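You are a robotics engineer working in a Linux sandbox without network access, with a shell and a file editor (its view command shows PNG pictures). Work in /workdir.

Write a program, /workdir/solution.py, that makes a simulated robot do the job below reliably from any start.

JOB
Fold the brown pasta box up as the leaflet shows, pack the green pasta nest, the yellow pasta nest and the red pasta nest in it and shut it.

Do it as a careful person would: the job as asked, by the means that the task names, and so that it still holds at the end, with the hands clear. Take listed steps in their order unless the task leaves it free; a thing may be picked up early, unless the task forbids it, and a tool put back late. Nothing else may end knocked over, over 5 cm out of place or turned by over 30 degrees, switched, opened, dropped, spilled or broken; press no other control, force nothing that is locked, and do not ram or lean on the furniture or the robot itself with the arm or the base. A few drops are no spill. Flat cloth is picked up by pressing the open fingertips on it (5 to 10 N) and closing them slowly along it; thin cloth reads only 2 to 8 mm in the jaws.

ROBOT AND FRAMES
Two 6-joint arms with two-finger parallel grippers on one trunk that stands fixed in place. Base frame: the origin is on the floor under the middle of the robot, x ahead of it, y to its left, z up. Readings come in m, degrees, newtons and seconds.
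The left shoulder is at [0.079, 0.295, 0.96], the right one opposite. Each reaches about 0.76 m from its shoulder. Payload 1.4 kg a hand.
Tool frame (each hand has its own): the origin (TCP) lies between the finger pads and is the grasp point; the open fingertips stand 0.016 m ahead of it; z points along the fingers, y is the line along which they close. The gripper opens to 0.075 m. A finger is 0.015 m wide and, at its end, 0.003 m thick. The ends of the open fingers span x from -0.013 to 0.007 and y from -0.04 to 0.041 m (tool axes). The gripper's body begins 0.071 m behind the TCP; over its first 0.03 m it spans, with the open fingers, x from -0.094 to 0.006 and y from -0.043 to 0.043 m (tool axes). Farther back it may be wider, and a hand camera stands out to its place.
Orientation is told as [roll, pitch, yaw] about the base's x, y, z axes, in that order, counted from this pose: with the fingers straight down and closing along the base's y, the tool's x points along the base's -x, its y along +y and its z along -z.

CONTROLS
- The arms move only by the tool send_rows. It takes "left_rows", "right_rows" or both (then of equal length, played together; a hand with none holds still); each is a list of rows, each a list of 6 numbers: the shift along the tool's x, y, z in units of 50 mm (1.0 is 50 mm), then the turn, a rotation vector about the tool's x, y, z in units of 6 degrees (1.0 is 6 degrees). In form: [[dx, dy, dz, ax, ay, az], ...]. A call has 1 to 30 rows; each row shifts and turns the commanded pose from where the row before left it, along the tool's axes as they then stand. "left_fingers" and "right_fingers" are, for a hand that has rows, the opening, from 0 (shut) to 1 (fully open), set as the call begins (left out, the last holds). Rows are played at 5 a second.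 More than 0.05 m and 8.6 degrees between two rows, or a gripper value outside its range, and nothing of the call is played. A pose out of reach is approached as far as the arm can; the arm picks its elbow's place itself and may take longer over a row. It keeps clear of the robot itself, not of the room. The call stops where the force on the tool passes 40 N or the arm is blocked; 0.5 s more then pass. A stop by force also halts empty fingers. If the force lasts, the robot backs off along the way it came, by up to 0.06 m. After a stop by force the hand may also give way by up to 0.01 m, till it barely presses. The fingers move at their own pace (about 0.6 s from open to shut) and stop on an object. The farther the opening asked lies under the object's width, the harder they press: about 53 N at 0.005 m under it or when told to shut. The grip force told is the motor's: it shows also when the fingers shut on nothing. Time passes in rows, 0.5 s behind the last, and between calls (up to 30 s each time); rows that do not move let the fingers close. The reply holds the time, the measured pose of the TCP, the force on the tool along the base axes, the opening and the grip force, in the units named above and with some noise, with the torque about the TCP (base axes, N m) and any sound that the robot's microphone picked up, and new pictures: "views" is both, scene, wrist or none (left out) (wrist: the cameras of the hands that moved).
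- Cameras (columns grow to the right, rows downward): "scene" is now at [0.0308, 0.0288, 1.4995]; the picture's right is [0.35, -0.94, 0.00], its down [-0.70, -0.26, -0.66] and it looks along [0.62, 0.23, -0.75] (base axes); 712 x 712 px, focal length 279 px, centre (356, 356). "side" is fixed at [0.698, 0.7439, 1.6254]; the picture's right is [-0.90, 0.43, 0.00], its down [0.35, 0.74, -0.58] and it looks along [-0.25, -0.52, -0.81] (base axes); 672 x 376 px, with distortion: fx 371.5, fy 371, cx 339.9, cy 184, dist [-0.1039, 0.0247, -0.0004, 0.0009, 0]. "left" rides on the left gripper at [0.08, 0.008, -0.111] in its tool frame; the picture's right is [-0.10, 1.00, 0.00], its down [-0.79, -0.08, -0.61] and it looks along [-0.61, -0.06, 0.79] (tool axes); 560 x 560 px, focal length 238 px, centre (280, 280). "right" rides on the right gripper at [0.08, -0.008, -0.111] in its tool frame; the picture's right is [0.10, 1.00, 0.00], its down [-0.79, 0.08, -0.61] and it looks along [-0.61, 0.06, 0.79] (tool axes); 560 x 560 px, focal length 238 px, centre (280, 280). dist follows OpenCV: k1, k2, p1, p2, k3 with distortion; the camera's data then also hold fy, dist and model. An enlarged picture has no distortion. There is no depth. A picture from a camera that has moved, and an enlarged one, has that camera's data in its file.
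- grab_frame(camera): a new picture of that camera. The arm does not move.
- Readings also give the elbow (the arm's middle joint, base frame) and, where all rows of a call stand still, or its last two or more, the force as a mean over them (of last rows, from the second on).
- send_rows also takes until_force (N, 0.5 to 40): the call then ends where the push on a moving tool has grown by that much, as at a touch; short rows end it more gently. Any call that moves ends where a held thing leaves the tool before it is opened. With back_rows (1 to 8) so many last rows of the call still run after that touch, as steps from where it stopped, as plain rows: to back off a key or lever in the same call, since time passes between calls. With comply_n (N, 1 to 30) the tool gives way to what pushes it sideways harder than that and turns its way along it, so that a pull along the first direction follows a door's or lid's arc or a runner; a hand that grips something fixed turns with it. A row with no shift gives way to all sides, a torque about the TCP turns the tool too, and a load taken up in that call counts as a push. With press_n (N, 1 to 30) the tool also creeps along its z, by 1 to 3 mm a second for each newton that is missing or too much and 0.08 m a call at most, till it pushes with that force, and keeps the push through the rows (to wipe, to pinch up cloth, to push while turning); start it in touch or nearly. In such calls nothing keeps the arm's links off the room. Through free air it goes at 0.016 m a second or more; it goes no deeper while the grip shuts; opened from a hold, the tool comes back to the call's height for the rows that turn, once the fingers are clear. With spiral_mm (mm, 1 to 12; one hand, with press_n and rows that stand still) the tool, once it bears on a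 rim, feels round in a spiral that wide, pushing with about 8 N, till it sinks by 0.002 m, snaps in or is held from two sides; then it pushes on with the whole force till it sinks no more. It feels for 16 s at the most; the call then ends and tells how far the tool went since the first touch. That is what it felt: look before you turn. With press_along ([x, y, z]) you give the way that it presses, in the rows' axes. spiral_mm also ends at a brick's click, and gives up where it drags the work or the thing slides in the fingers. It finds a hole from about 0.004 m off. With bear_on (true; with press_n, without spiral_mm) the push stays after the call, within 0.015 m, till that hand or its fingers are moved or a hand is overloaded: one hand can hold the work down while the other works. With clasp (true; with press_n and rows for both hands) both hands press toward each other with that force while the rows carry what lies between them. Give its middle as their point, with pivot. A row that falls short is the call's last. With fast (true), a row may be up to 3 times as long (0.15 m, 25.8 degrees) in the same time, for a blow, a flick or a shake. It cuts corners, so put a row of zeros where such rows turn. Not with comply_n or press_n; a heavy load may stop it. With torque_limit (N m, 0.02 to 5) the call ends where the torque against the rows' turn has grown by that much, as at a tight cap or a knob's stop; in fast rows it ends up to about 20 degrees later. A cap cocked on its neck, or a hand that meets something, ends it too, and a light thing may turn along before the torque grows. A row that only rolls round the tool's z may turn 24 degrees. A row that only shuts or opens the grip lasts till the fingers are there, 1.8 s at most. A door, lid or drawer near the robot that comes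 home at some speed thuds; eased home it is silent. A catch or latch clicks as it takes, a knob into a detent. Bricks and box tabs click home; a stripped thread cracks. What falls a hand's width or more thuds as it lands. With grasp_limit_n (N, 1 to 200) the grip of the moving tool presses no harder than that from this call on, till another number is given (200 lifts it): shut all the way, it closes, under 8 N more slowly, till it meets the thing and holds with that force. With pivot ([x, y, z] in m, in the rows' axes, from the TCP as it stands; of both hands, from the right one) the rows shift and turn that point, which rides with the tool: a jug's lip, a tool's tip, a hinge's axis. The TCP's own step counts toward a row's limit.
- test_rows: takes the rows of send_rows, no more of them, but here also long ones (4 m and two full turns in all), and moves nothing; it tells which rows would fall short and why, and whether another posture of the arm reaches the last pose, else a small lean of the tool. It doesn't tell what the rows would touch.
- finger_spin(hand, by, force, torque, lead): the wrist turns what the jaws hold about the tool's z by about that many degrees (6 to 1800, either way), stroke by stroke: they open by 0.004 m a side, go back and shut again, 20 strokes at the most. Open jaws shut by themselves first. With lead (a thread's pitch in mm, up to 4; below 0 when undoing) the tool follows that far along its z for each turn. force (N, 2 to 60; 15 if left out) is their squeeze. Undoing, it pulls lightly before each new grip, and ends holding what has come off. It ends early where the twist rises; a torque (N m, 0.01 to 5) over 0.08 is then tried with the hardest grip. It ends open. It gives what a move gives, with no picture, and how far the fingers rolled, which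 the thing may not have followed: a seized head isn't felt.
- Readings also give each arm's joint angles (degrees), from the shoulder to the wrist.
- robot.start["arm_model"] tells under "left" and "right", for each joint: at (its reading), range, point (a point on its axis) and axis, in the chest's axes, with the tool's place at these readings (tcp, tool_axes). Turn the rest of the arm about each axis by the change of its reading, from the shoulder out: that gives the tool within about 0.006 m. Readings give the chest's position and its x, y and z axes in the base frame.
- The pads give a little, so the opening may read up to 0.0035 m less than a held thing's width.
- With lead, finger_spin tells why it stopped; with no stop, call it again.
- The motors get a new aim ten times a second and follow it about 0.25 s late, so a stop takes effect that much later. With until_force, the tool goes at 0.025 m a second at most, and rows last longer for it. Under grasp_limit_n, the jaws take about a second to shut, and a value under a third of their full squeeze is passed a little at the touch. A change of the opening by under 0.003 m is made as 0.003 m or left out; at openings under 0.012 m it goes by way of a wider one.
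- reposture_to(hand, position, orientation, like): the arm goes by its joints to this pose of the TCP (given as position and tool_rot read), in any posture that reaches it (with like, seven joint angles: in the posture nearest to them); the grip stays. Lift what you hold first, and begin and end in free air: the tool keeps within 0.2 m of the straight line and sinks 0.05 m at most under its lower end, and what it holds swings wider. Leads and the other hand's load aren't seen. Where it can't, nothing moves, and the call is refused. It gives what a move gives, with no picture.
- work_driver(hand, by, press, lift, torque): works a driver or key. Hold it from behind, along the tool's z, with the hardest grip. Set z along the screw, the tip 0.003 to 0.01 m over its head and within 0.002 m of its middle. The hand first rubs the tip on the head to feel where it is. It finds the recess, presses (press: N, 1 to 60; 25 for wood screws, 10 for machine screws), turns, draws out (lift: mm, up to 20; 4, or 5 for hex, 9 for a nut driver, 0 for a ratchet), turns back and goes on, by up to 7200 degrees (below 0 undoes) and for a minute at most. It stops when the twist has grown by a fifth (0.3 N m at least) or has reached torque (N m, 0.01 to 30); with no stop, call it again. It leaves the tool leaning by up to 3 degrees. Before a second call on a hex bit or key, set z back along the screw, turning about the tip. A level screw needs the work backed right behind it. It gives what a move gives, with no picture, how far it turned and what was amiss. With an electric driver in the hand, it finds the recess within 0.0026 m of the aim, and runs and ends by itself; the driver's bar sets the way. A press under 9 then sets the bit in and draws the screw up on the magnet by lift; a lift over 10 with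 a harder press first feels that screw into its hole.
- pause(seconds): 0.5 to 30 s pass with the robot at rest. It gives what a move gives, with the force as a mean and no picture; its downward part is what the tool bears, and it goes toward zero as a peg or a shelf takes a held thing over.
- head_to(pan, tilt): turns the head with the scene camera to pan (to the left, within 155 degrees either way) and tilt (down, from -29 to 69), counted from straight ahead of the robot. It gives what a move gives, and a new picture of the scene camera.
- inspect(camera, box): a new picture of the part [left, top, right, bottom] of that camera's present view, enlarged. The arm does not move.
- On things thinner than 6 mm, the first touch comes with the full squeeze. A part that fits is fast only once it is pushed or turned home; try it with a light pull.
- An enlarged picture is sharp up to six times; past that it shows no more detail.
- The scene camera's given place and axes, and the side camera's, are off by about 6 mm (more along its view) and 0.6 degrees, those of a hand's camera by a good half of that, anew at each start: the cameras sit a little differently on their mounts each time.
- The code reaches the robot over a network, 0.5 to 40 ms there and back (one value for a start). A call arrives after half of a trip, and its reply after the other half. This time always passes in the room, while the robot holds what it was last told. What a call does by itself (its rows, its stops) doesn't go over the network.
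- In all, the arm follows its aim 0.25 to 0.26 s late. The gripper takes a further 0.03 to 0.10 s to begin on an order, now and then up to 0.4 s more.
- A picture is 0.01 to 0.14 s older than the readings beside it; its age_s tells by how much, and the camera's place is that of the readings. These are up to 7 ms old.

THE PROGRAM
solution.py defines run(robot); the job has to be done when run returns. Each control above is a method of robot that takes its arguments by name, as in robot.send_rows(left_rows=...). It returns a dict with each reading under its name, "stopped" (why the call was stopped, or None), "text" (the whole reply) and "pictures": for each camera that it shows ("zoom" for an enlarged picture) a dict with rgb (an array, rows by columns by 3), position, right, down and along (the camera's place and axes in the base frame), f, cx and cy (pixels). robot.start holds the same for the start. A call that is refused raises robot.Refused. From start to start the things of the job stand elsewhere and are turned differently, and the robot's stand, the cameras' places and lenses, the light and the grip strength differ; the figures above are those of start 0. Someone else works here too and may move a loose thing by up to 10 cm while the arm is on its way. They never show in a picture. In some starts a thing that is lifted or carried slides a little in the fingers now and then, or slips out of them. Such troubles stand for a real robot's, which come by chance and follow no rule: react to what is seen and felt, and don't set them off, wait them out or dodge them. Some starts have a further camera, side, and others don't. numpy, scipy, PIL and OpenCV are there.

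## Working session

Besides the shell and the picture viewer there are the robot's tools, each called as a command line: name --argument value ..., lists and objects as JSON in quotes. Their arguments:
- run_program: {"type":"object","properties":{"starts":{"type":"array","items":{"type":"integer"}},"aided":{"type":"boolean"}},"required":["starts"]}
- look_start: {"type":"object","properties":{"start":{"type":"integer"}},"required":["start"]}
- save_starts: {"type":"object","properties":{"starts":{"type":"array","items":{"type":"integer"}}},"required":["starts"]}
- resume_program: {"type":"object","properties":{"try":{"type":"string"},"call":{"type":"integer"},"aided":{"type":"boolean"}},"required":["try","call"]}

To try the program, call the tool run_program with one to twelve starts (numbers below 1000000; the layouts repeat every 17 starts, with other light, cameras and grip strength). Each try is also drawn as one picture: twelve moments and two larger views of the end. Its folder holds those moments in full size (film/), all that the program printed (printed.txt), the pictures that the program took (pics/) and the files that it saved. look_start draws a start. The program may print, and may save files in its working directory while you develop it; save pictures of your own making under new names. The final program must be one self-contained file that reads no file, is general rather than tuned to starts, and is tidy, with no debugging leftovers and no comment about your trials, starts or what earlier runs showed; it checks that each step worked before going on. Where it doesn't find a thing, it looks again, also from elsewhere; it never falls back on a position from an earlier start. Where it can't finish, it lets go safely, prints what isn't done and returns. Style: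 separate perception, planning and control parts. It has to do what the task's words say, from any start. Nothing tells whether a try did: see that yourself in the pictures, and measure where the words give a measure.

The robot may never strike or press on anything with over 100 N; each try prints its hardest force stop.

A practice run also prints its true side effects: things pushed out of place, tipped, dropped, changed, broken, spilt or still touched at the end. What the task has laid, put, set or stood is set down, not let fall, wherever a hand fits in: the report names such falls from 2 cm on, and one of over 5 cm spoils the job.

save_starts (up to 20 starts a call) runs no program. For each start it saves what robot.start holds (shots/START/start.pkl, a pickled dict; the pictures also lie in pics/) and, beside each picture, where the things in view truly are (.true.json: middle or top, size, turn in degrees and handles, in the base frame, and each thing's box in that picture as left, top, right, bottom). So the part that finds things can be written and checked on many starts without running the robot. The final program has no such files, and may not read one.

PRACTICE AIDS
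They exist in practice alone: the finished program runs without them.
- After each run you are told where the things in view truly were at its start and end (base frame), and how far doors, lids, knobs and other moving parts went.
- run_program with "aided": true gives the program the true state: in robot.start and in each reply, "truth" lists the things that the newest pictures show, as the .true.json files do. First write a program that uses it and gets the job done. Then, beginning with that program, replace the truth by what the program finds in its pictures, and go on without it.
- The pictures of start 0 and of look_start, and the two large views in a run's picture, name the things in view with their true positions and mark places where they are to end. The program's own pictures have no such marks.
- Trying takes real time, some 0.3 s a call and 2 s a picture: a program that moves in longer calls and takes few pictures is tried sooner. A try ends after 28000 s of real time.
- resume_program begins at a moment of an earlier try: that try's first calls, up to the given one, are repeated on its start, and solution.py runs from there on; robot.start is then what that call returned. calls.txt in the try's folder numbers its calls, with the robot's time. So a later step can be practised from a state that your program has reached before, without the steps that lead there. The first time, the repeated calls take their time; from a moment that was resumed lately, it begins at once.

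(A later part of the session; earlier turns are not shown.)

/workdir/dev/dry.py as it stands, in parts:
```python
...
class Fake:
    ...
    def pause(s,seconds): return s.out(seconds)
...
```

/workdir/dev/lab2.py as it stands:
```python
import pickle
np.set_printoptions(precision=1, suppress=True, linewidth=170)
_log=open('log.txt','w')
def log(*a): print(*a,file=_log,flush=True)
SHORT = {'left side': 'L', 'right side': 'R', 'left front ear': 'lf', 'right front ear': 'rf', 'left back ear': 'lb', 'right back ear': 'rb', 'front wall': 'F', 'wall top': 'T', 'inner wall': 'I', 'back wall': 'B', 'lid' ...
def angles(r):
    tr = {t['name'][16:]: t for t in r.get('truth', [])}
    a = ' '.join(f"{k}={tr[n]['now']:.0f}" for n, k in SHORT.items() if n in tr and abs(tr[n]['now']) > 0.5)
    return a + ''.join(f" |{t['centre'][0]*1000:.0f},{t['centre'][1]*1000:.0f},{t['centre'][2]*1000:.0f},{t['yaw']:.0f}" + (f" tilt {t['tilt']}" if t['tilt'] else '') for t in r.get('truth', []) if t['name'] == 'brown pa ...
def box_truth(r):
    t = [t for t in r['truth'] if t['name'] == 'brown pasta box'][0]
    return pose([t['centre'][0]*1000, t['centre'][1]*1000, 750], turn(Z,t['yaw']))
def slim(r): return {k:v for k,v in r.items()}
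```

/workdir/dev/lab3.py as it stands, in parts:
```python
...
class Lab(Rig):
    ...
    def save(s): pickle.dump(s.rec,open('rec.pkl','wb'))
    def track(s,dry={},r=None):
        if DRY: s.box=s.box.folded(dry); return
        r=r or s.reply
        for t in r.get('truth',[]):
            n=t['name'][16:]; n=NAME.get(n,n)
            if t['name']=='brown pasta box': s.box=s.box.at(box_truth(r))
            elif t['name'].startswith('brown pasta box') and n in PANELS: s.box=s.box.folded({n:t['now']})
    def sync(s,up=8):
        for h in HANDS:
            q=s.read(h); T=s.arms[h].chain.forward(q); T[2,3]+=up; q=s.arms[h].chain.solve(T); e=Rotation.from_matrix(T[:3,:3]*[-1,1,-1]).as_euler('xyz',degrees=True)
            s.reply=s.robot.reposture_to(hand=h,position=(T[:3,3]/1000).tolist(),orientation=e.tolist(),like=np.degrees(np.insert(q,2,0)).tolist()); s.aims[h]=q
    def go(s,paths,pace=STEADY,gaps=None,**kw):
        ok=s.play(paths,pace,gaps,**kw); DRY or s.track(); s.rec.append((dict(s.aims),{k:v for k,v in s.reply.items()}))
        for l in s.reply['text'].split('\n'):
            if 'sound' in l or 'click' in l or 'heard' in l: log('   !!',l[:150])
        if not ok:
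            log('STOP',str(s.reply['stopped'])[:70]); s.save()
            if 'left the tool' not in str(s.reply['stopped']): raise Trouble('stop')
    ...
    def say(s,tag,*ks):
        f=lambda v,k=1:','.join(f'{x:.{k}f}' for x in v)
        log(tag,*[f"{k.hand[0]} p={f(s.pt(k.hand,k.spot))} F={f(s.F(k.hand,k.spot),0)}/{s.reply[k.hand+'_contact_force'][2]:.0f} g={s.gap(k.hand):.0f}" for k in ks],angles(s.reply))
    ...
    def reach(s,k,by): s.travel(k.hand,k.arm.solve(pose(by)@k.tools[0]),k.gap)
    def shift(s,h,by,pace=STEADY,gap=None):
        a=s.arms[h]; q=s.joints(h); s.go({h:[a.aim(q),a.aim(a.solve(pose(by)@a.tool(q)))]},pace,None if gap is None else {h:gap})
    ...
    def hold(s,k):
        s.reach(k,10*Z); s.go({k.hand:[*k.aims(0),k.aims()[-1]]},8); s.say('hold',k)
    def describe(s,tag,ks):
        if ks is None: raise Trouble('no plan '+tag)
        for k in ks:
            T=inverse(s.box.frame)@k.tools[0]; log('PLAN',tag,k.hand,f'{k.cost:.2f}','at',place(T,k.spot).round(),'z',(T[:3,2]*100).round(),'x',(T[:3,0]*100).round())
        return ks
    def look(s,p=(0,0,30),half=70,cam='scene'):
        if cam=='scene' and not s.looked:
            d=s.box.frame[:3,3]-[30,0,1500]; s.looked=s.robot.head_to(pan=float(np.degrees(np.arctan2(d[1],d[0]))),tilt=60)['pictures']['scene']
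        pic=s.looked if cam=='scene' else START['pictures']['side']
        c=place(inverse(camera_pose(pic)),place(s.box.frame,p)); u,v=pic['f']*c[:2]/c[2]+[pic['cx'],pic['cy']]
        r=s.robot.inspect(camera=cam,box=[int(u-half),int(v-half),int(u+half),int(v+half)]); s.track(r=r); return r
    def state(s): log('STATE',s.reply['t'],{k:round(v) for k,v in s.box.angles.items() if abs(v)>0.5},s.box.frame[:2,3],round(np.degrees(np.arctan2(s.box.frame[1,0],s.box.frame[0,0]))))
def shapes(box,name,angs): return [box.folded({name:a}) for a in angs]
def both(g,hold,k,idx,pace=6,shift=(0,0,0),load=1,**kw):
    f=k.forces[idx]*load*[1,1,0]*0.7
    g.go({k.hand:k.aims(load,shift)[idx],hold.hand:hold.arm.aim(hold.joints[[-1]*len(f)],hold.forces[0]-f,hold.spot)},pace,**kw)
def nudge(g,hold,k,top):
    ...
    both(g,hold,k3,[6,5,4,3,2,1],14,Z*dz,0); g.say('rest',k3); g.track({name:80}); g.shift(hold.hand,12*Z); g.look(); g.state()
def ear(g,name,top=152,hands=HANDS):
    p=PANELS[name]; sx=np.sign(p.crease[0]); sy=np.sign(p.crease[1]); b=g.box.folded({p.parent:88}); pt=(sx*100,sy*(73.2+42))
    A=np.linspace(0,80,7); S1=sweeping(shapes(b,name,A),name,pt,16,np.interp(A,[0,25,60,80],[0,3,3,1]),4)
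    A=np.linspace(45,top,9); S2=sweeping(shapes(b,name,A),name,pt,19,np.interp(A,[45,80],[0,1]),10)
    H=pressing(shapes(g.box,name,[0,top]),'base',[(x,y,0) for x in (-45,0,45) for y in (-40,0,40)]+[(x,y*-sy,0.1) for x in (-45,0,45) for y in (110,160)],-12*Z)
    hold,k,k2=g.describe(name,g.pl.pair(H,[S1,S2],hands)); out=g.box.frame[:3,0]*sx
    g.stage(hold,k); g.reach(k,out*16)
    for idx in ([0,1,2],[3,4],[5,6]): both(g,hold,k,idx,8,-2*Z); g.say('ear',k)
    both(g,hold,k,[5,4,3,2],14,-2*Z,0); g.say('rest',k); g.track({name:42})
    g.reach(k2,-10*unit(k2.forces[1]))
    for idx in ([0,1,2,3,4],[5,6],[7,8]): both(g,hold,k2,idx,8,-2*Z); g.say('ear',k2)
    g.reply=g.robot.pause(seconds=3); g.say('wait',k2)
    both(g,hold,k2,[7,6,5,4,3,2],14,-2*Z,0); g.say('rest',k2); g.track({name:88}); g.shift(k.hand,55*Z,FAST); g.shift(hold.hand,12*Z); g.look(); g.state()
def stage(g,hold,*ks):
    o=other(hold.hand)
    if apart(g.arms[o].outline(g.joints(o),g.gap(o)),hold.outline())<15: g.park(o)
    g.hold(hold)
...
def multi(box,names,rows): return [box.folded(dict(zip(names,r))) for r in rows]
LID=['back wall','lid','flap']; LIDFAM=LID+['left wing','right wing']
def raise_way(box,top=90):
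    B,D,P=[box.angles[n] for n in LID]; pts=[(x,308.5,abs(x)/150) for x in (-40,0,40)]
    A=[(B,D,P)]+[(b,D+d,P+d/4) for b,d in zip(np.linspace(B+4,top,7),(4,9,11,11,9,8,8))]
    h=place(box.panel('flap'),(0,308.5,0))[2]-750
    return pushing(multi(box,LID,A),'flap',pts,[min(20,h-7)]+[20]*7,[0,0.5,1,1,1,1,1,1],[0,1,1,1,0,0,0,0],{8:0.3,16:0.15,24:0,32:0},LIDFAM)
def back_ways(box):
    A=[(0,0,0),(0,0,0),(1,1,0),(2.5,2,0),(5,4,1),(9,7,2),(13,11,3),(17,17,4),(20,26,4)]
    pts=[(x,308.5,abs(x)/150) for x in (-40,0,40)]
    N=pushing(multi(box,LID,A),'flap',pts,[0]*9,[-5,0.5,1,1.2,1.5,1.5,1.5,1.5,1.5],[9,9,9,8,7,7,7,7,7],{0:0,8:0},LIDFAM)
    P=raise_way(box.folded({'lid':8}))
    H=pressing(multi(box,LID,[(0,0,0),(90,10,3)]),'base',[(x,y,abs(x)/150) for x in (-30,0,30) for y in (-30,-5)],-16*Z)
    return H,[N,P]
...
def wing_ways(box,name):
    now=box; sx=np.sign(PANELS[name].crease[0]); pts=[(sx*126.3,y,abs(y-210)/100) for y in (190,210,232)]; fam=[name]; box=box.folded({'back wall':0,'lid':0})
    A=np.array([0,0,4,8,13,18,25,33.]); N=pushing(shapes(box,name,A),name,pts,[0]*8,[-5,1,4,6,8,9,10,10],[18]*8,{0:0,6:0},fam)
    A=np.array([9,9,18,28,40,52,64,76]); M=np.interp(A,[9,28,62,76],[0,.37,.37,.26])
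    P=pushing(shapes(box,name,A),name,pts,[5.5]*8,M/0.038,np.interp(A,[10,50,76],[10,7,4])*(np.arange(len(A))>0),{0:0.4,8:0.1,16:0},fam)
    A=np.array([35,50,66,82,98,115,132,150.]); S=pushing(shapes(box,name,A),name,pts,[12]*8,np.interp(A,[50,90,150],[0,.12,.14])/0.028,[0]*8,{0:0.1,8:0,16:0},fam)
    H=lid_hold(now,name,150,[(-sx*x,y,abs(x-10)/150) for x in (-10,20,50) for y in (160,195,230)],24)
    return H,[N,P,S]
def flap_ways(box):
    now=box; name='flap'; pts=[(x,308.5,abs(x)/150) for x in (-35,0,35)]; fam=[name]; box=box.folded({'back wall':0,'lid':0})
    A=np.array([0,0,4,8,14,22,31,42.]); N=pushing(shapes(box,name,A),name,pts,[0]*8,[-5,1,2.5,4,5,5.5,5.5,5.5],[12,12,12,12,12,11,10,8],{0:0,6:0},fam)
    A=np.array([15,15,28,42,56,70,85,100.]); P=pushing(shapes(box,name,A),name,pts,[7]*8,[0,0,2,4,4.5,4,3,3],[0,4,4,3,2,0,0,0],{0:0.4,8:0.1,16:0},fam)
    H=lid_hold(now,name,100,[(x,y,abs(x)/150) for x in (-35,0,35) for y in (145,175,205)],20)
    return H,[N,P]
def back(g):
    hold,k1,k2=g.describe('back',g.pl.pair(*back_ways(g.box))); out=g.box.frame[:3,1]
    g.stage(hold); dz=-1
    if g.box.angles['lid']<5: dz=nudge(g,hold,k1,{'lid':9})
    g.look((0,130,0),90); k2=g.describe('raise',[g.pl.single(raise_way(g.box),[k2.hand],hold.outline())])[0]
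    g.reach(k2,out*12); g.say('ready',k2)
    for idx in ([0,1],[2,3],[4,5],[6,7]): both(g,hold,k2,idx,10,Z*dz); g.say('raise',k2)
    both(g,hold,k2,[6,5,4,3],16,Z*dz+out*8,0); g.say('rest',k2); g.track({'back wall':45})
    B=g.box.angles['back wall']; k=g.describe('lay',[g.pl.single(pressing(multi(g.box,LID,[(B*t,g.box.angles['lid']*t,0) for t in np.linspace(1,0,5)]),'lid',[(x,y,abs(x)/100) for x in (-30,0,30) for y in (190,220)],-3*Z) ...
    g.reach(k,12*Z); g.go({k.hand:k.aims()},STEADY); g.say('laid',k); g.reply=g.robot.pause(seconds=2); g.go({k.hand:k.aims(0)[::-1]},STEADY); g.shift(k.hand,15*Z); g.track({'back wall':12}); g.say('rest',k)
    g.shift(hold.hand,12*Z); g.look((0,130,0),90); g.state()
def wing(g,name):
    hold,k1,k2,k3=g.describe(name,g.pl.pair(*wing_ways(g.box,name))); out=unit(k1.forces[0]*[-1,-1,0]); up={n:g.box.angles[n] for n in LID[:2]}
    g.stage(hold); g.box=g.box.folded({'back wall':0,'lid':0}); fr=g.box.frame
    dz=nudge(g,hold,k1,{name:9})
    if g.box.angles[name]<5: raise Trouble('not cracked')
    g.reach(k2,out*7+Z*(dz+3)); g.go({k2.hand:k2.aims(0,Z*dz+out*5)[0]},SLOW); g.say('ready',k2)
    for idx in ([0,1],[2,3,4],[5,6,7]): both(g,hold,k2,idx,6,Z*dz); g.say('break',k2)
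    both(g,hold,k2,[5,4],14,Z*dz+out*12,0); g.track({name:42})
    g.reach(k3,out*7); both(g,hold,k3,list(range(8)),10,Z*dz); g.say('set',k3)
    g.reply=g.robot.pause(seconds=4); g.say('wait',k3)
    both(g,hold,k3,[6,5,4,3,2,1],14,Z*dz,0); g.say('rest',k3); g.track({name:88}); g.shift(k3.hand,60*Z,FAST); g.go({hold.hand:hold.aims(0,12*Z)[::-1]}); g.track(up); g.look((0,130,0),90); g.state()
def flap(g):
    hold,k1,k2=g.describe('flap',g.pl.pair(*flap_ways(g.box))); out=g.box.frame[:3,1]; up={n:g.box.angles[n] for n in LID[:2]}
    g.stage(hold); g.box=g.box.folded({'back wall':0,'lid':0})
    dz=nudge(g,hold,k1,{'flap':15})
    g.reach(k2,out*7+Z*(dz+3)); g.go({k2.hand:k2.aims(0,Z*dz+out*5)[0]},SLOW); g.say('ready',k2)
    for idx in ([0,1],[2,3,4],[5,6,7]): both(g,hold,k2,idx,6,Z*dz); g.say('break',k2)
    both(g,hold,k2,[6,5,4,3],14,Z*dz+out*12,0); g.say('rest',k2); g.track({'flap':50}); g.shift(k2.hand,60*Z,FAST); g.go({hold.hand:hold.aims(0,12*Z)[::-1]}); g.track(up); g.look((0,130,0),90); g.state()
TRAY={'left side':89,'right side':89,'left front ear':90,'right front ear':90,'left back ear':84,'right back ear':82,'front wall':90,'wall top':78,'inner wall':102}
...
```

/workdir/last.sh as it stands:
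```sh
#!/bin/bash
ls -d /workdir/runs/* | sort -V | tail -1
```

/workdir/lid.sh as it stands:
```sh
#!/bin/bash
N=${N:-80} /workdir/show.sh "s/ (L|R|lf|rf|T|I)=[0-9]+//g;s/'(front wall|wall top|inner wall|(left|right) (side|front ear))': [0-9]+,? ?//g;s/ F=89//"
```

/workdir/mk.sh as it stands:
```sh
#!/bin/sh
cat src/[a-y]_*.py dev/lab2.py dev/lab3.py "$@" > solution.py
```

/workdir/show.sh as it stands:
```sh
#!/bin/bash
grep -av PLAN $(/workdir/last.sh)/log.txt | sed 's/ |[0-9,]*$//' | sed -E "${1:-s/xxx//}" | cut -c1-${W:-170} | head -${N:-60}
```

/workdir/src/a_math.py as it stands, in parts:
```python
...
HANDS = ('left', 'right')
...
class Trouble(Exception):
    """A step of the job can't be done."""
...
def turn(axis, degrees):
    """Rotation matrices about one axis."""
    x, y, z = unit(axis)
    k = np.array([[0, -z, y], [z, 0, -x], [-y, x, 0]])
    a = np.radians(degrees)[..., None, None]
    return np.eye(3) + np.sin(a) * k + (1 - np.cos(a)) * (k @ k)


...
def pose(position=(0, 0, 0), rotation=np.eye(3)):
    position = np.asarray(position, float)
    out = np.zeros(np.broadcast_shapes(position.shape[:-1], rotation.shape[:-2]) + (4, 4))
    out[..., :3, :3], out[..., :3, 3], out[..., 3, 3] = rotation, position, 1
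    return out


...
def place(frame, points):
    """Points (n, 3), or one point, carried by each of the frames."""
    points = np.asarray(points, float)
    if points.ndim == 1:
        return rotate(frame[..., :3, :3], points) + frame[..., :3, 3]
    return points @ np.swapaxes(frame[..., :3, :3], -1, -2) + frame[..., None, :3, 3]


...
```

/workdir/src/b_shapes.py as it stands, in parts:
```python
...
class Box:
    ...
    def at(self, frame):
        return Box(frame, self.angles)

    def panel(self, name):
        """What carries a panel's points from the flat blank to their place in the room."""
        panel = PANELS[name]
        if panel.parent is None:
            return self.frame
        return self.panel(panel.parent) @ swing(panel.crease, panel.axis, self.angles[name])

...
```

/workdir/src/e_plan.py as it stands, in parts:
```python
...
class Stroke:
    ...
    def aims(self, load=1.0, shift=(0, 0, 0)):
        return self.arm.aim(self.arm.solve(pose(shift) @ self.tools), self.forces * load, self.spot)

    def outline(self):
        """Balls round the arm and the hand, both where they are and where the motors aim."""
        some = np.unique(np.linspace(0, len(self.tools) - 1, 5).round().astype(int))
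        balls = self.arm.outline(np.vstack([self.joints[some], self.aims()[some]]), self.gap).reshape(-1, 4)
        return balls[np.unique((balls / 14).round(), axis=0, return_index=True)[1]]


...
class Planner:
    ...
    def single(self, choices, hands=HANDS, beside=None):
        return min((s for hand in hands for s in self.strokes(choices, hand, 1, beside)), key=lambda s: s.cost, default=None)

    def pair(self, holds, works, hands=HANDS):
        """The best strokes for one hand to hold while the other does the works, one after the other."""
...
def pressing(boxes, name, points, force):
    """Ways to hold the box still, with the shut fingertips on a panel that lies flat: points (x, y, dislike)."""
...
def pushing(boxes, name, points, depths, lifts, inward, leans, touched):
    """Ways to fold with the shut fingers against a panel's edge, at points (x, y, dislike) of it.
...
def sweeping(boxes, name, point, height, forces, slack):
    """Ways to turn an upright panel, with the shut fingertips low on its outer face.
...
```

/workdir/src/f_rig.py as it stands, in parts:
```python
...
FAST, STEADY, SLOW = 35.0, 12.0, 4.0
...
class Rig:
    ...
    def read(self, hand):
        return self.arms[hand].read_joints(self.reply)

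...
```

resume_program --try "runs/033_start9" --call 415 --aided true

```text
start 9: the program ran to its end; ended at 845 s after 17 calls; force stops 0; side effects: none; picture: runs/034_start9/film.png
truly, at the start (base frame, m): brown pasta box middle [0.392, 0.069, 0.751], turned 45.0 degrees; green pasta nest middle [0.655, -0.325, 0.771], turned 47.0 degrees; brown pasta box inside top [0.391, 0.07, 0.753], turned 45.0 degrees; yellow pasta nest middle [0.589, -0.264, 0.771], turned 97.0 degrees; red pasta nest middle [0.523, -0.202, 0.771], turned 147.0 degrees; brown pasta box left back ear middle [0.24, 0.058, 0.751], turned to 0.0 degrees (shut 90.0, open 0.0); brown pasta box left side middle [0.31, -0.013, 0.751], turned to 0.0 degrees (shut 90.0, open 0.0); brown pasta box back wall middle [0.321, 0.14, 0.751], turned to -0.0 degrees (shut 90.0, open 0.0); brown pasta box left lid wing middle [0.177, 0.135, 0.751], turned to 0.0 degrees (shut 90.0, open 0.0); brown pasta box lid middle [0.253, 0.208, 0.751], turned to 0.0 degrees (shut 90.0, open 0.0); brown pasta box left front ear middle [0.383, -0.085, 0.751], turned to -0.0 degrees (shut 90.0, open 0.0); brown pasta box front wall middle [0.464, -0.002, 0.751], turned to -0.0 degrees (shut 90.0, open 0.0); pasta board middle [0.589, -0.264, 0.754], turned 47.0 degrees; brown pasta box right back ear middle [0.403, 0.221, 0.751], turned to 0.0 degrees (shut 90.0, open 0.0); brown pasta box wall top middle [0.483, -0.022, 0.751], turned to -0.0 degrees (shut 90.0, open 0.0); brown pasta box lid flap middle [0.189, 0.272, 0.751], turned to 0.0 degrees (shut 90.0, open 0.0)
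truly, at the end (base frame, m): brown pasta box middle [0.506, 0.017, 0.751], turned 44.0 degrees; green pasta nest middle [0.655, -0.325, 0.771], turned 47.0 degrees; brown pasta box inside top [0.505, 0.019, 0.753], turned 44.0 degrees; yellow pasta nest middle [0.589, -0.264, 0.771], turned 97.0 degrees; red pasta nest middle [0.523, -0.202, 0.771], turned 147.0 degrees; brown pasta box lid middle [0.404, 0.122, 0.834], turned to 50.8 degrees (shut 90.0, open 0.0); brown pasta box back wall middle [0.437, 0.088, 0.759], turned to 18.9 degrees (shut 90.0, open 0.0); brown pasta box left lid wing middle [0.353, 0.05, 0.843], turned to 91.6 degrees (shut 90.0, open 0.0); brown pasta box right lid wing middle [0.476, 0.171, 0.843], turned to 93.7 degrees (shut 90.0, open 0.0); brown pasta box lid flap middle [0.387, 0.139, 0.921], turned to 24.5 degrees (shut 90.0, open 0.0); brown pasta box left back ear middle [0.41, 0.023, 0.776], turned to 92.8 degrees (shut 90.0, open 0.0); brown pasta box right back ear middle [0.502, 0.115, 0.776], turned to 91.4 degrees (shut 90.0, open 0.0); brown pasta box left side middle [0.441, -0.047, 0.776], turned to 89.4 degrees (shut 90.0, open 0.0); brown pasta box right side middle [0.572, 0.082, 0.776], turned to 89.4 degrees (shut 90.0, open 0.0); brown pasta box inner wall middle [0.555, -0.032, 0.776], turned to 87.4 degrees (shut 90.0, open 0.0); brown pasta box wall top middle [0.558, -0.035, 0.799], turned to 91.7 degrees (shut 90.0, open 0.0)
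truly, parts that move: brown pasta box left back ear turns from 90 (shut) to 0 (open) degrees: 0 at the start, 0 to 158.5 on the way, 92.8 at the end; brown pasta box left side turns from 90 (shut) to 0 (open) degrees: 0 at the start, 0 to 89.4 on the way, 89.4 at the end; brown pasta box back wall turns from 90 (shut) to 0 (open) degrees: -0 at the start, -0 to 45.1 on the way, 18.9 at the end; brown pasta box left lid wing turns from 90 (shut) to 0 (open) degrees: 0 at the start, 0 to 159.1 on the way, 91.6 at the end; brown pasta box lid turns from 90 (shut) to 0 (open) degrees: 0 at the start, 0 to 95.5 on the way, 50.8 at the end; brown pasta box left front ear turns from 90 (shut) to 0 (open) degrees: -0 at the start, -0 to -0 on the way, -0 at the end; brown pasta box front wall turns from 90 (shut) to 0 (open) degrees: -0 at the start, -0 to 89.4 on the way, 89.4 at the end; brown pasta box right back ear turns from 90 (shut) to 0 (open) degrees: 0 at the start, 0 to 147.2 on the way, 91.4 at the end
```

```bash
cd /workdir && ./lid.sh; ls runs/034_start9/pics; tail -1 runs/034_start9/calls.txt
```

```text
hold r p=-5.9,-48.0,-3.6 F=-1,1,-16/22 g=0 lb=93 B=19 D=51 P=40 lw=92 rw=94
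raise l p=2.0,109.1,60.9 F=0,-2,-1/1 g=0 lb=93 rb=91 B=31 D=76 lw=92 rw=94
raise l p=1.5,99.3,64.0 F=0,-7,-4/6 g=0 lb=113 rb=110 B=36 D=80 lw=92 rw=94
raise l p=2.8,89.0,67.0 F=1,-9,-10/8 g=0 lb=146 rb=144 B=45 D=80 lw=99 rw=100
raise l p=1.6,90.6,59.9 F=2,-16,-18/20 g=0 lb=150 rb=147 B=37 D=93 lw=106 rw=108
rest l p=-1.2,137.2,44.4 F=0,-2,-1/-1 g=0 lb=93 rb=92 B=19 D=51 lw=92 rw=94
STATE 838.1 {'back wall': 19, 'lid': 51, 'flap': 24, 'right back ear': 92, 'right wing': 94, 'left back ear': 93, 'left wing': 92} [506.  17.] 44
481_zoom.json
481_zoom.png
495_scene.json
495_scene.png
496_zoom.json
496_zoom.png
498_zoom.json
498_zoom.png
432 845.4 s inspect
```

```bash
cd /workdir
python3 - <<'E'
s=open('dev/lab3.py').read()
a=s.index("def raise_way("); b=s.index("def back_ways(")
s=s[:a]+'''def raise_way(box,top=92):
    B,D,P=[box.angles[n] for n in LID]; name,y=('flap',308.5) if P<25 else ('lid',267.7); pts=[(x,y,abs(x)/150) for x in (-40,0,40)]
    A=[(B,D,P)]+[(b,D+d,P) for b,d in zip(np.linspace(B+6,top,7),(3,6,7,7,7,7,7))]
    h=place(box.panel(name),(0,y,0))[2]-750
    return pushing(multi(box,LID,A),name,pts,[min(20,h-7)]+[22]*7,[0]+[.7]*7,[0]*8,{8:0.3,16:0.15,24:0,32:0},LIDFAM)
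'''+s[b:]
s=s.replace("(17,17,4),(20,26,4)]","(17,15,4),(20,19,4)]")
a=s.index("def back(g)"); b=s.index("def wing(g")
s=s[:a]+'''def back(g,lay=True):
    H,W=back_ways(g.box)
    if not lay: W=[raise_way(g.box)]
    hold,*ks=g.describe('back',g.pl.pair(H,W)); out=g.box.frame[:3,1]; k2=ks[-1]
    g.stage(hold); dz=-1
    if lay:
        dz=nudge(g,hold,ks[0],{'lid':9}); g.look((0,130,0),90); k2=g.describe('raise',[g.pl.single(raise_way(g.box),[k2.hand],hold.outline())])[0]
    g.reach(k2,out*12); g.say('ready',k2)
    for idx in ([0,1],[2],[3],[4,5],[6,7]): both(g,hold,k2,idx,10,Z*dz); g.say('raise',k2)
    if not lay: g.reply=g.robot.pause(seconds=4)
    both(g,hold,k2,[6,5,4,3],16,Z*dz+out*8,0); g.track({'back wall':45}); g.shift(k2.hand,out*30); g.look((0,130,0),90); g.say('rest',k2)
    if lay:
        if g.box.angles['back wall']<30: raise Trouble('back')
        B=g.box.angles['back wall']; k=g.describe('lay',[g.pl.single(pressing(multi(g.box,LID,[(B*t,g.box.angles['lid']*t,0) for t in np.linspace(1,0,5)]),'lid',[(x,y,abs(x)/100+(y-170)/200) for x in (-30,0,30) for y in (170,190,220)],-4*Z),[k2.hand],hold.outline())])[0]
        g.reach(k,12*Z); g.go({k.hand:k.aims()},STEADY); g.say('laid',k); g.reply=g.robot.pause(seconds=4); g.go({k.hand:k.aims(0)[::-1]},STEADY); g.shift(k.hand,15*Z); g.track({'back wall':12}); g.say('rest',k)
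    g.shift(hold.hand,12*Z); g.look((0,130,0),90); g.state()
'''+s[b:]
s=s.replace("A=np.array([0,0,4,8,13,18,25,33.]); N=pushing(shapes(box,name,A),name,pts,[0]*8,[-5,1,4,6,8,9,10,10]","A=np.array([0,0,4,8,13,18,23,28.]); N=pushing(shapes(box,name,A),name,pts,[0]*8,[-5,1,4,6,8,9,10,10]")
s=s.replace("A=np.array([35,50,66,82,98,115,132,150.]); S=pushing(shapes(box,name,A),name,pts,[12]*8,np.interp(A,[50,90,150],[0,.12,.14])/0.028","A=np.array([35,50,68,86,104,122,140,157.]); S=pushing(shapes(box,name,A),name,pts,[10]*8,np.interp(A,[50,90,140,160],[0,4,6,8])")
s=s.replace("A=np.array([15,15,28,42,56,70,85,100.]); P=pushing(shapes(box,name,A),name,pts,[7]*8","A=np.array([15,15,30,46,63,80,98,116.]); P=pushing(shapes(box,name,A),name,pts,[7]*8")
s=s.replace("def ear(g,name,top=152,hands=HANDS):","def ear(g,name,top=152,hands=HANDS,first=True):")
s=s.replace('''    g.stage(hold,k); g.reach(k,out*16)
    for idx in ([0,1,2],[3,4],[5,6]): both(g,hold,k,idx,8,-2*Z); g.say('ear',k)
    both(g,hold,k,[5,4,3,2],14,-2*Z,0); g.say('rest',k); g.track({name:42})
''','''    g.stage(hold,k)
    if first:
        g.reach(k,out*16)
        for idx in ([0,1,2],[3,4],[5,6]): both(g,hold,k,idx,8,-2*Z); g.say('ear',k)
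        both(g,hold,k,[5,4,3,2],14,-2*Z,0); g.say('rest',k); g.track({name:42})
''').replace("A=np.linspace(45,top,9); S2=sweeping(shapes(b,name,A),name,pt,19,np.interp(A,[45,80],[0,1]),10)","A=np.linspace(45 if first else 75,top,9); S2=sweeping(shapes(b,name,A),name,pt,19,np.interp(A,[45,80,160],[0,1,2.5]),10)").replace("g.pl.pair(H,[S1,S2],hands)","g.pl.pair(H,[S1 if first else S2,S2],hands)")
open('dev/lab3.py','w').write(s)
E
cat > dev/e18.py <<'E'
def run(robot):
    g=Lab(robot,TRAY); g.box=g.box.at(pose((503,20,750),turn(Z,45))); g.sync()
    try:
        ear(g,'left back ear',160,first=False); ear(g,'right back ear',160,first=False)
        back(g)
    except Trouble as e: log('TROUBLE',e)
    g.save()
E
./mk.sh dev/e18.py && python3 dev/dry.py rest; grep -a "PLAN\|TROUBLE\|ROUTE" /tmp/log.txt | cut -c1-150
```

```text
last: STATE 103.19999999999999 {'front wall': 90, 'wall top': 92, 'inner wall': 87, 'back wall': 12, 'lid'
dry t 103.19999999999999
PLAN left back ear right 0.20 at [ -45. -110.    3.] z [ 28.   8. -96.] x [-92. -25. -29.]
PLAN left back ear left 0.04 at [-53.  90.  19.] z [   3.   -6. -100.] x [-97. -26.  -1.]
PLAN left back ear left 0.04 at [-53.  90.  19.] z [   3.   -6. -100.] x [-97. -26.  -1.]
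PLAN right back ear right 0.14 at [-45. -40.   3.] z [ 28.   8. -96.] x [-84.  51. -21.]
PLAN right back ear left 0.46 at [54. 95. 21.] z [-11. -39. -91.] x [ 95.  22. -20.]
PLAN right back ear left 0.46 at [54. 95. 21.] z [-11. -39. -91.] x [ 95.  22. -20.]
PLAN back right 0.28 at [ 0. -5.  3.] z [ 47.  13. -87.] x [-78.  52. -34.]
PLAN back left 0.00 at [  0. 308.  -0.] z [   0.    0. -100.] x [-100.   -0.    0.]
PLAN back left 0.15 at [ -0. 299.   9.] z [  0. -41. -91.] x [-87. -46.  20.]
PLAN raise left 0.15 at [ -0. 298.  10.] z [  0. -41. -91.] x [-87. -46.  20.]
PLAN lay left 0.01 at [  0. 136.  73.] z [  -2.   -8. -100.] x [87. 50. -6.]
```

```bash
cd /workdir && sed -i "s/for y in (110,160)\],-12\*Z)/for y in (110,160) if first],-12*Z)/" dev/lab3.py && ./mk.sh dev/e18.py && python3 dev/dry.py rest; grep -a "PLAN\|TROUBLE\|ROUTE" /tmp/log.txt | cut -c1-150 | head -3
```

```text
last: STATE 96.39999999999999 {'front wall': 90, 'wall top': 92, 'inner wall': 87, 'back wall': 12, 'lid':
dry t 96.39999999999999
PLAN left back ear right 0.38 at [  0. -40.   3.] z [ 47.  13. -87.] x [-78.  52. -34.]
PLAN left back ear left 0.10 at [-52.  88.  20.] z [ 10. -22. -97.] x [-96. -26.  -4.]
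PLAN left back ear left 0.10 at [-52.  88.  20.] z [ 10. -22. -97.] x [-96. -26.  -4.]
```

resume_program --try "runs/031_start9" --call 277 --aided true

```text
start 9: the program ran to its end; ended at 635 s after 46 calls; force stops 0; side effects: pasta box is still touched; picture: runs/035_start9/film.png
truly, at the start (base frame, m): brown pasta box middle [0.392, 0.069, 0.751], turned 45.0 degrees; green pasta nest middle [0.655, -0.325, 0.771], turned 47.0 degrees; brown pasta box inside top [0.391, 0.07, 0.753], turned 45.0 degrees; yellow pasta nest middle [0.589, -0.264, 0.771], turned 97.0 degrees; red pasta nest middle [0.523, -0.202, 0.771], turned 147.0 degrees; brown pasta box left back ear middle [0.24, 0.058, 0.751], turned to 0.0 degrees (shut 90.0, open 0.0); brown pasta box left side middle [0.31, -0.013, 0.751], turned to 0.0 degrees (shut 90.0, open 0.0); brown pasta box back wall middle [0.321, 0.14, 0.751], turned to -0.0 degrees (shut 90.0, open 0.0); brown pasta box left lid wing middle [0.177, 0.135, 0.751], turned to 0.0 degrees (shut 90.0, open 0.0); brown pasta box lid middle [0.253, 0.208, 0.751], turned to 0.0 degrees (shut 90.0, open 0.0); brown pasta box left front ear middle [0.383, -0.085, 0.751], turned to -0.0 degrees (shut 90.0, open 0.0); brown pasta box front wall middle [0.464, -0.002, 0.751], turned to -0.0 degrees (shut 90.0, open 0.0); pasta board middle [0.589, -0.264, 0.754], turned 47.0 degrees; brown pasta box right back ear middle [0.403, 0.221, 0.751], turned to 0.0 degrees (shut 90.0, open 0.0); brown pasta box wall top middle [0.483, -0.022, 0.751], turned to -0.0 degrees (shut 90.0, open 0.0); brown pasta box lid flap middle [0.189, 0.272, 0.751], turned to 0.0 degrees (shut 90.0, open 0.0)
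truly, at the end (base frame, m): brown pasta box middle [0.504, 0.019, 0.751], turned 45.0 degrees; green pasta nest middle [0.655, -0.325, 0.771], turned 47.0 degrees; brown pasta box inside top [0.503, 0.02, 0.753], turned 45.0 degrees; yellow pasta nest middle [0.589, -0.264, 0.771], turned 97.0 degrees; red pasta nest middle [0.523, -0.202, 0.771], turned 147.0 degrees; brown pasta box inner wall middle [0.553, -0.031, 0.776], turned to 87.4 degrees (shut 90.0, open 0.0); brown pasta box front wall middle [0.558, -0.036, 0.776], turned to 89.4 degrees (shut 90.0, open 0.0); brown pasta box wall top middle [0.556, -0.034, 0.799], turned to 91.8 degrees (shut 90.0, open 0.0); brown pasta box lid flap middle [0.316, 0.208, 0.836], turned to 1.3 degrees (shut 90.0, open 0.0); brown pasta box left side middle [0.439, -0.046, 0.776], turned to 89.4 degrees (shut 90.0, open 0.0); brown pasta box left back ear middle [0.409, 0.023, 0.776], turned to 96.0 degrees (shut 90.0, open 0.0); brown pasta box right side middle [0.569, 0.083, 0.776], turned to 89.4 degrees (shut 90.0, open 0.0); brown pasta box right back ear middle [0.501, 0.114, 0.776], turned to 96.8 degrees (shut 90.0, open 0.0); brown pasta box back wall middle [0.433, 0.09, 0.755], turned to 9.3 degrees (shut 90.0, open 0.0); brown pasta box lid middle [0.372, 0.151, 0.793], turned to 18.6 degrees (shut 90.0, open 0.0); brown pasta box right lid wing middle [0.445, 0.228, 0.794], turned to 0.0 degrees (shut 90.0, open 0.0)
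truly, parts that move: brown pasta box left back ear turns from 90 (shut) to 0 (open) degrees: 0 at the start, 0 to 165.4 on the way, 96 at the end; brown pasta box left side turns from 90 (shut) to 0 (open) degrees: 0 at the start, 0 to 89.4 on the way, 89.4 at the end; brown pasta box back wall turns from 90 (shut) to 0 (open) degrees: -0 at the start, -1.4 to 33.1 on the way, 9.3 at the end; brown pasta box left lid wing turns from 90 (shut) to 0 (open) degrees: 0 at the start, 0 to 0 on the way, 0 at the end; brown pasta box lid turns from 90 (shut) to 0 (open) degrees: 0 at the start, -0.6 to 49.4 on the way, 18.6 at the end; brown pasta box left front ear turns from 90 (shut) to 0 (open) degrees: -0 at the start, -0 to 89.6 on the way, 89.6 at the end; brown pasta box front wall turns from 90 (shut) to 0 (open) degrees: -0 at the start, -0 to 89.4 on the way, 89.4 at the end; brown pasta box right back ear turns from 90 (shut) to 0 (open) degrees: 0 at the start, 0 to 167.2 on the way, 96.8 at the end
```

```bash
cd /workdir && ./lid.sh; tail -1 $(./last.sh)/calls.txt
```

```text
hold r p=-1.4,-34.9,-1.4 F=-1,-1,-9/10 g=0 lb=84 rb=82 B=-1 |503,19,753,45 tilt 1
ear l p=-51.4,56.4,19.9 F=-0,-0,-0/0 g=0 lb=122 rb=82
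ear l p=-60.9,44.1,21.1 F=-1,-1,-2/1 g=0 lb=143 rb=82
ear l p=-74.7,36.0,20.3 F=-1,0,-1/2 g=0 lb=165 rb=82
wait l p=-75.0,35.9,20.5 F=-1,0,-1/0 g=0 lb=165 rb=82
rest l p=-49.8,74.6,16.6 F=0,0,2/-1 g=0 lb=97 rb=82
STATE 573.4 {'right back ear': 82, 'left back ear': 96} [503.  19.] 45
hold r p=-47.9,-36.7,-1.3 F=-0,-1,-9/11 g=0 lb=96 rb=82 B=-1 D=-1 |503,19,754,45 tilt 2
ear l p=55.5,55.0,22.2 F=0,-0,-0/2 g=0 lb=96 rb=125
ear l p=63.0,41.5,23.8 F=1,-1,-2/2 g=0 lb=96 rb=146
ear l p=76.1,34.6,22.8 F=1,-1,-1/-1 g=0 lb=96 rb=167
wait l p=75.6,34.4,22.4 F=1,-0,-0/0 g=0 lb=96 rb=167
rest l p=48.3,75.7,16.3 F=-0,0,2/-2 g=0 lb=96 rb=97
STATE 593.7 {'right back ear': 97, 'left back ear': 96} [504.  18.] 45
hold r p=-5.8,-5.5,-2.0 F=-1,0,-15/18 g=0 lb=96 rb=97
down dz=-2.0 l p=3.5,315.2,-2.1 F=-1,-0,-6/5 g=0 lb=96 rb=97
edge l p=3.9,311.3,-1.0 F=-2,-9,-10/-0 g=0 lb=96 rb=97
load l p=3.4,311.5,-1.6 F=-2,-10,-9/-0 g=0 lb=96 rb=97
lift l p=3.0,311.4,-1.1 F=-2,-11,-4/-2 g=0 lb=96 rb=97
lift l p=3.3,309.8,15.9 F=-2,-10,-5/-0 g=0 lb=96 rb=97 B=2 D=3 P=1
lift l p=4.2,301.6,58.2 F=-2,-8,-4/0 g=0 lb=96 rb=97 B=7 D=10 P=1
lift l p=4.6,258.4,133.7 F=-2,-5,-6/1 g=0 lb=96 rb=97 B=12 D=31 P=3
off l p=2.9,272.4,132.1 F=-1,-0,-2/0 g=0 lb=96 rb=97 D=6 P=1
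ready l p=3.7,314.2,11.5 F=-6,-15,-24/3 g=0 lb=96 rb=97 D=6 P=1
raise l p=-0.1,301.4,28.1 F=-2,-6,-2/-2 g=0 lb=96 rb=97 D=12 P=1
raise l p=0.4,277.2,89.7 F=-2,-7,-4/-0 g=0 lb=96 rb=97 B=4 D=29 P=2
raise l p=0.5,233.8,142.0 F=-1,-4,-4/-3 g=0 lb=96 rb=97 B=12 D=40 P=3
raise l p=0.1,139.4,200.8 F=-1,-4,-5/-1 g=0 lb=96 rb=97 B=33 D=49 P=3
raise l p=0.8,30.5,206.9 F=-0,-2,-2/-1 g=0 lb=96 rb=97 B=9 D=19
rest l p=3.9,269.9,145.8 F=-1,-2,-3/-0 g=0 lb=96 rb=97 B=9 D=19 P=1
TROUBLE back
323 634.9 s inspect
```

```bash
cd /workdir
python3 - <<'E'
s=open('dev/lab3.py').read()
s=s.replace("A=[(B,D,P)]+[(b,D+d,P) for b,d in zip(np.linspace(B+6,top,7),(3,6,7,7,7,7,7))]","A=[(B,D,P)]+[(B+b*(top-B),D+d,P+d/12) for b,d in zip((.05,.14,.28,.45,.63,.81,1),(7,15,19,21,22,22,22))]")
s=s.replace("[min(20,h-7)]+[22]*7,[0]+[.7]*7","np.maximum(min(24,h-6),[0,0,0,15,22,30,35,35]),[0]+[.5]*7")
open('dev/lab3.py','w').write(s)
E
grep -n "" runs/035_start9/calls.txt | sed -n '290,318p' | cut -d: -f2 | tr '\n' ';'
cat > dev/e18.py <<'E'
def run(robot):
    g=Lab(robot,TRAY|{'left back ear':96,'right back ear':97}); g.box=g.box.at(pose((504,18,750),turn(Z,45))); g.sync()
    try:
        back(g); wing(g,'left wing'); wing(g,'right wing'); flap(g); back(g,False)
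    except Trouble as e: log('TROUBLE',e)
    g.save()
E
./mk.sh dev/e18.py && python3 dev/dry.py rest; grep -a "PLAN\|TROUBLE\|ROUTE" /tmp/log.txt | cut -c1-150
```

```text
290 574.4 s head_to;291 574.5 s inspect;292 576.1 s send_rows;293 577.5 s send_rows;294 582.9 s send_rows;295 584.8 s send_rows;296 585.7 s send_rows;297 586.8 s send_rows;298 590.3 s pause;299 591.6 s send_rows;300 592.5 s send_rows;301 593.7 s send_rows;302 593.7 s inspect;303 595.3 s send_rows;304 597.2 s send_rows;305 602.6 s send_rows;306 603.9 s send_rows;307 606.4 s send_rows;308 607.6 s send_rows;309 608.3 s send_rows;310 609.6 s send_rows;311 612.0 s send_rows;312 615.7 s send_rows;313 616.8 s send_rows;314 616.8 s inspect;315 619.5 s send_rows;316 621.0 s send_rows;317 623.0 s send_rows;318 625.0 s send_rows;last: STATE 208.60000000000008 {'front wall': 90, 'wall top': 92, 'inner wall': 87, 'back wall': 45, 'lid'
dry t 208.60000000000008
PLAN back right 0.48 at [-30. -30.   3.] z [ 34.  34. -87.] x [-94.   6. -34.]
PLAN back left 0.00 at [  0. 308.  -0.] z [   0.    0. -100.] x [-100.   -0.    0.]
PLAN back left 0.15 at [ -0. 299.   8.] z [  0. -41. -91.] x [-87. -46.  20.]
PLAN raise left 0.15 at [  0. 297.   8.] z [  0. -41. -91.] x [-87. -46.  20.]
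PLAN lay left 0.01 at [  0. 136.  73.] z [  -2.   -8. -100.] x [87. 50. -6.]
PLAN left wing left 0.27 at [ 50. 189.  38.] z [  -6.   -6. -100.] x [-71.  71.  -0.]
PLAN left wing right 0.06 at [-126.  210.   -0.] z [   0.    0. -100.] x [  0. 100.   0.]
PLAN left wing right 0.23 at [-125.  210.    1.] z [ 25.  41. -88.] x [-11.  91.  39.]
PLAN left wing right 0.06 at [-119.  210.   13.] z [ 14.  21. -97.] x [-3. 98. 21.]
PLAN right wing right 0.23 at [-20. 221.  50.] z [ 28.   8. -96.] x [ 26. -97.  -0.]
PLAN right wing left 0.00 at [126. 210.  -0.] z [   0.    0. -100.] x [ -0. 100.   0.]
PLAN right wing left 0.40 at [126. 210.   1.] z [   0.    0. -100.] x [ -0. 100.   0.]
PLAN right wing left 0.00 at [119. 210.  13.] z [-14.  -0. -99.] x [ -0. 100.   0.]
PLAN flap right 0.10 at [  0. 142.  20.] z [ 28.  -8. -96.] x [-92.  25. -29.]
PLAN flap left 0.00 at [  0. 308.  -0.] z [   0.    0. -100.] x [-100.   -0.    0.]
PLAN flap left 0.15 at [  0. 306.   4.] z [ -0. -28. -96.] x [-87. -48.  14.]
PLAN back right 0.30 at [-30. -30.   3.] z [ 28.   8. -96.] x [-84.  51. -21.]
PLAN back left 0.23 at [  0. 245.  41.] z [ -0. -53. -85.] x [-100.   -0.    0.]
```

resume_program --try "runs/035_start9" --call 302 --aided true

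```text
start 9: the program ran to its end; ended at 637 s after 24 calls; force stops 0; side effects: pasta box is still touched; pasta box roll is still touched; picture: runs/036_start9/film.png
truly, at the start (base frame, m): brown pasta box middle [0.392, 0.069, 0.751], turned 45.0 degrees; green pasta nest middle [0.655, -0.325, 0.771], turned 47.0 degrees; brown pasta box inside top [0.391, 0.07, 0.753], turned 45.0 degrees; yellow pasta nest middle [0.589, -0.264, 0.771], turned 97.0 degrees; red pasta nest middle [0.523, -0.202, 0.771], turned 147.0 degrees; brown pasta box left back ear middle [0.24, 0.058, 0.751], turned to 0.0 degrees (shut 90.0, open 0.0); brown pasta box left side middle [0.31, -0.013, 0.751], turned to 0.0 degrees (shut 90.0, open 0.0); brown pasta box back wall middle [0.321, 0.14, 0.751], turned to -0.0 degrees (shut 90.0, open 0.0); brown pasta box left lid wing middle [0.177, 0.135, 0.751], turned to 0.0 degrees (shut 90.0, open 0.0); brown pasta box lid middle [0.253, 0.208, 0.751], turned to 0.0 degrees (shut 90.0, open 0.0); brown pasta box left front ear middle [0.383, -0.085, 0.751], turned to -0.0 degrees (shut 90.0, open 0.0); brown pasta box front wall middle [0.464, -0.002, 0.751], turned to -0.0 degrees (shut 90.0, open 0.0); pasta board middle [0.589, -0.264, 0.754], turned 47.0 degrees; brown pasta box right back ear middle [0.403, 0.221, 0.751], turned to 0.0 degrees (shut 90.0, open 0.0); brown pasta box wall top middle [0.483, -0.022, 0.751], turned to -0.0 degrees (shut 90.0, open 0.0); brown pasta box lid flap middle [0.189, 0.272, 0.751], turned to 0.0 degrees (shut 90.0, open 0.0)
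truly, at the end (base frame, m): brown pasta box middle [0.504, 0.018, 0.751], turned 45.0 degrees; green pasta nest middle [0.655, -0.325, 0.771], turned 47.0 degrees; brown pasta box inside top [0.503, 0.02, 0.753], turned 45.0 degrees; yellow pasta nest middle [0.589, -0.264, 0.771], turned 97.0 degrees; red pasta nest middle [0.523, -0.202, 0.771], turned 147.0 degrees; brown pasta box inner wall middle [0.553, -0.031, 0.776], turned to 87.4 degrees (shut 90.0, open 0.0); brown pasta box left front ear middle [0.512, -0.078, 0.776], turned to 89.6 degrees (shut 90.0, open 0.0); brown pasta box front wall middle [0.558, -0.036, 0.776], turned to 89.3 degrees (shut 90.0, open 0.0); brown pasta box wall top middle [0.556, -0.034, 0.799], turned to 91.8 degrees (shut 90.0, open 0.0); brown pasta box left side middle [0.439, -0.046, 0.776], turned to 89.4 degrees (shut 90.0, open 0.0); brown pasta box lid flap middle [0.313, 0.211, 0.821], turned to 1.2 degrees (shut 90.0, open 0.0); brown pasta box left back ear middle [0.409, 0.023, 0.776], turned to 96.0 degrees (shut 90.0, open 0.0); brown pasta box right side middle [0.569, 0.083, 0.776], turned to 89.4 degrees (shut 90.0, open 0.0); brown pasta box back wall middle [0.433, 0.09, 0.751], turned to -0.0 degrees (shut 90.0, open 0.0); brown pasta box right back ear middle [0.501, 0.114, 0.776], turned to 96.8 degrees (shut 90.0, open 0.0); brown pasta box lid middle [0.371, 0.153, 0.782], turned to 25.1 degrees (shut 90.0, open 0.0)
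truly, parts that move: brown pasta box left back ear turns from 90 (shut) to 0 (open) degrees: 0 at the start, 0 to 165.4 on the way, 96 at the end; brown pasta box left side turns from 90 (shut) to 0 (open) degrees: 0 at the start, 0 to 89.4 on the way, 89.4 at the end; brown pasta box back wall turns from 90 (shut) to 0 (open) degrees: -0 at the start, -1.4 to 11.1 on the way, -0 at the end; brown pasta box left lid wing turns from 90 (shut) to 0 (open) degrees: 0 at the start, 0 to 0 on the way, 0 at the end; brown pasta box lid turns from 90 (shut) to 0 (open) degrees: 0 at the start, -0.6 to 40.5 on the way, 25.1 at the end; brown pasta box left front ear turns from 90 (shut) to 0 (open) degrees: -0 at the start, -0 to 89.6 on the way, 89.6 at the end; brown pasta box front wall turns from 90 (shut) to 0 (open) degrees: -0 at the start, -0 to 89.4 on the way, 89.3 at the end; brown pasta box right back ear turns from 90 (shut) to 0 (open) degrees: 0 at the start, 0 to 167.2 on the way, 96.8 at the end
```

```bash
cd /workdir && ./lid.sh | sed -E 's/ (lb|rb)=9[5-7]//g;s/ g=0//' | grep -v "^\(edge\|load\|wait\|down\)"; tail -1 $(./last.sh)/calls.txt
```

```text
hold r p=-33.7,-33.2,-2.8 F=0,1,-13/16
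lift l p=2.0,311.2,-1.0 F=-2,-11,-3/-2
lift l p=2.3,310.2,15.4 F=-2,-9,-2/-2 B=2 D=3 P=1
lift l p=2.8,301.7,57.0 F=-1,-7,0/-2 B=7 D=9 P=1
lift l p=8.1,242.3,133.7 F=-1,-0,-1/-2 D=4 P=1
off l p=1.5,271.6,133.0 F=-0,0,-2/-0 D=4 P=1
ready l p=41.0,319.4,5.5 F=-1,-1,-2/2 D=4 P=1
raise l p=38.6,301.7,43.3 F=1,-0,3/-3 B=4 D=11 P=1
raise l p=39.3,281.5,98.0 F=-0,-1,1/-3 B=11 D=19 P=2
raise l p=39.4,242.4,144.0 F=-2,-5,-6/0 B=9 D=40 P=3
raise l p=39.4,122.1,194.9 F=-1,-2,-3/-1 D=25
raise l p=39.1,5.9,182.9 F=-0,-0,-1/-3 D=25
rest l p=39.7,276.2,145.6 F=-1,-1,-2/-0 D=25 P=1
TROUBLE back
326 637.4 s inspect
```

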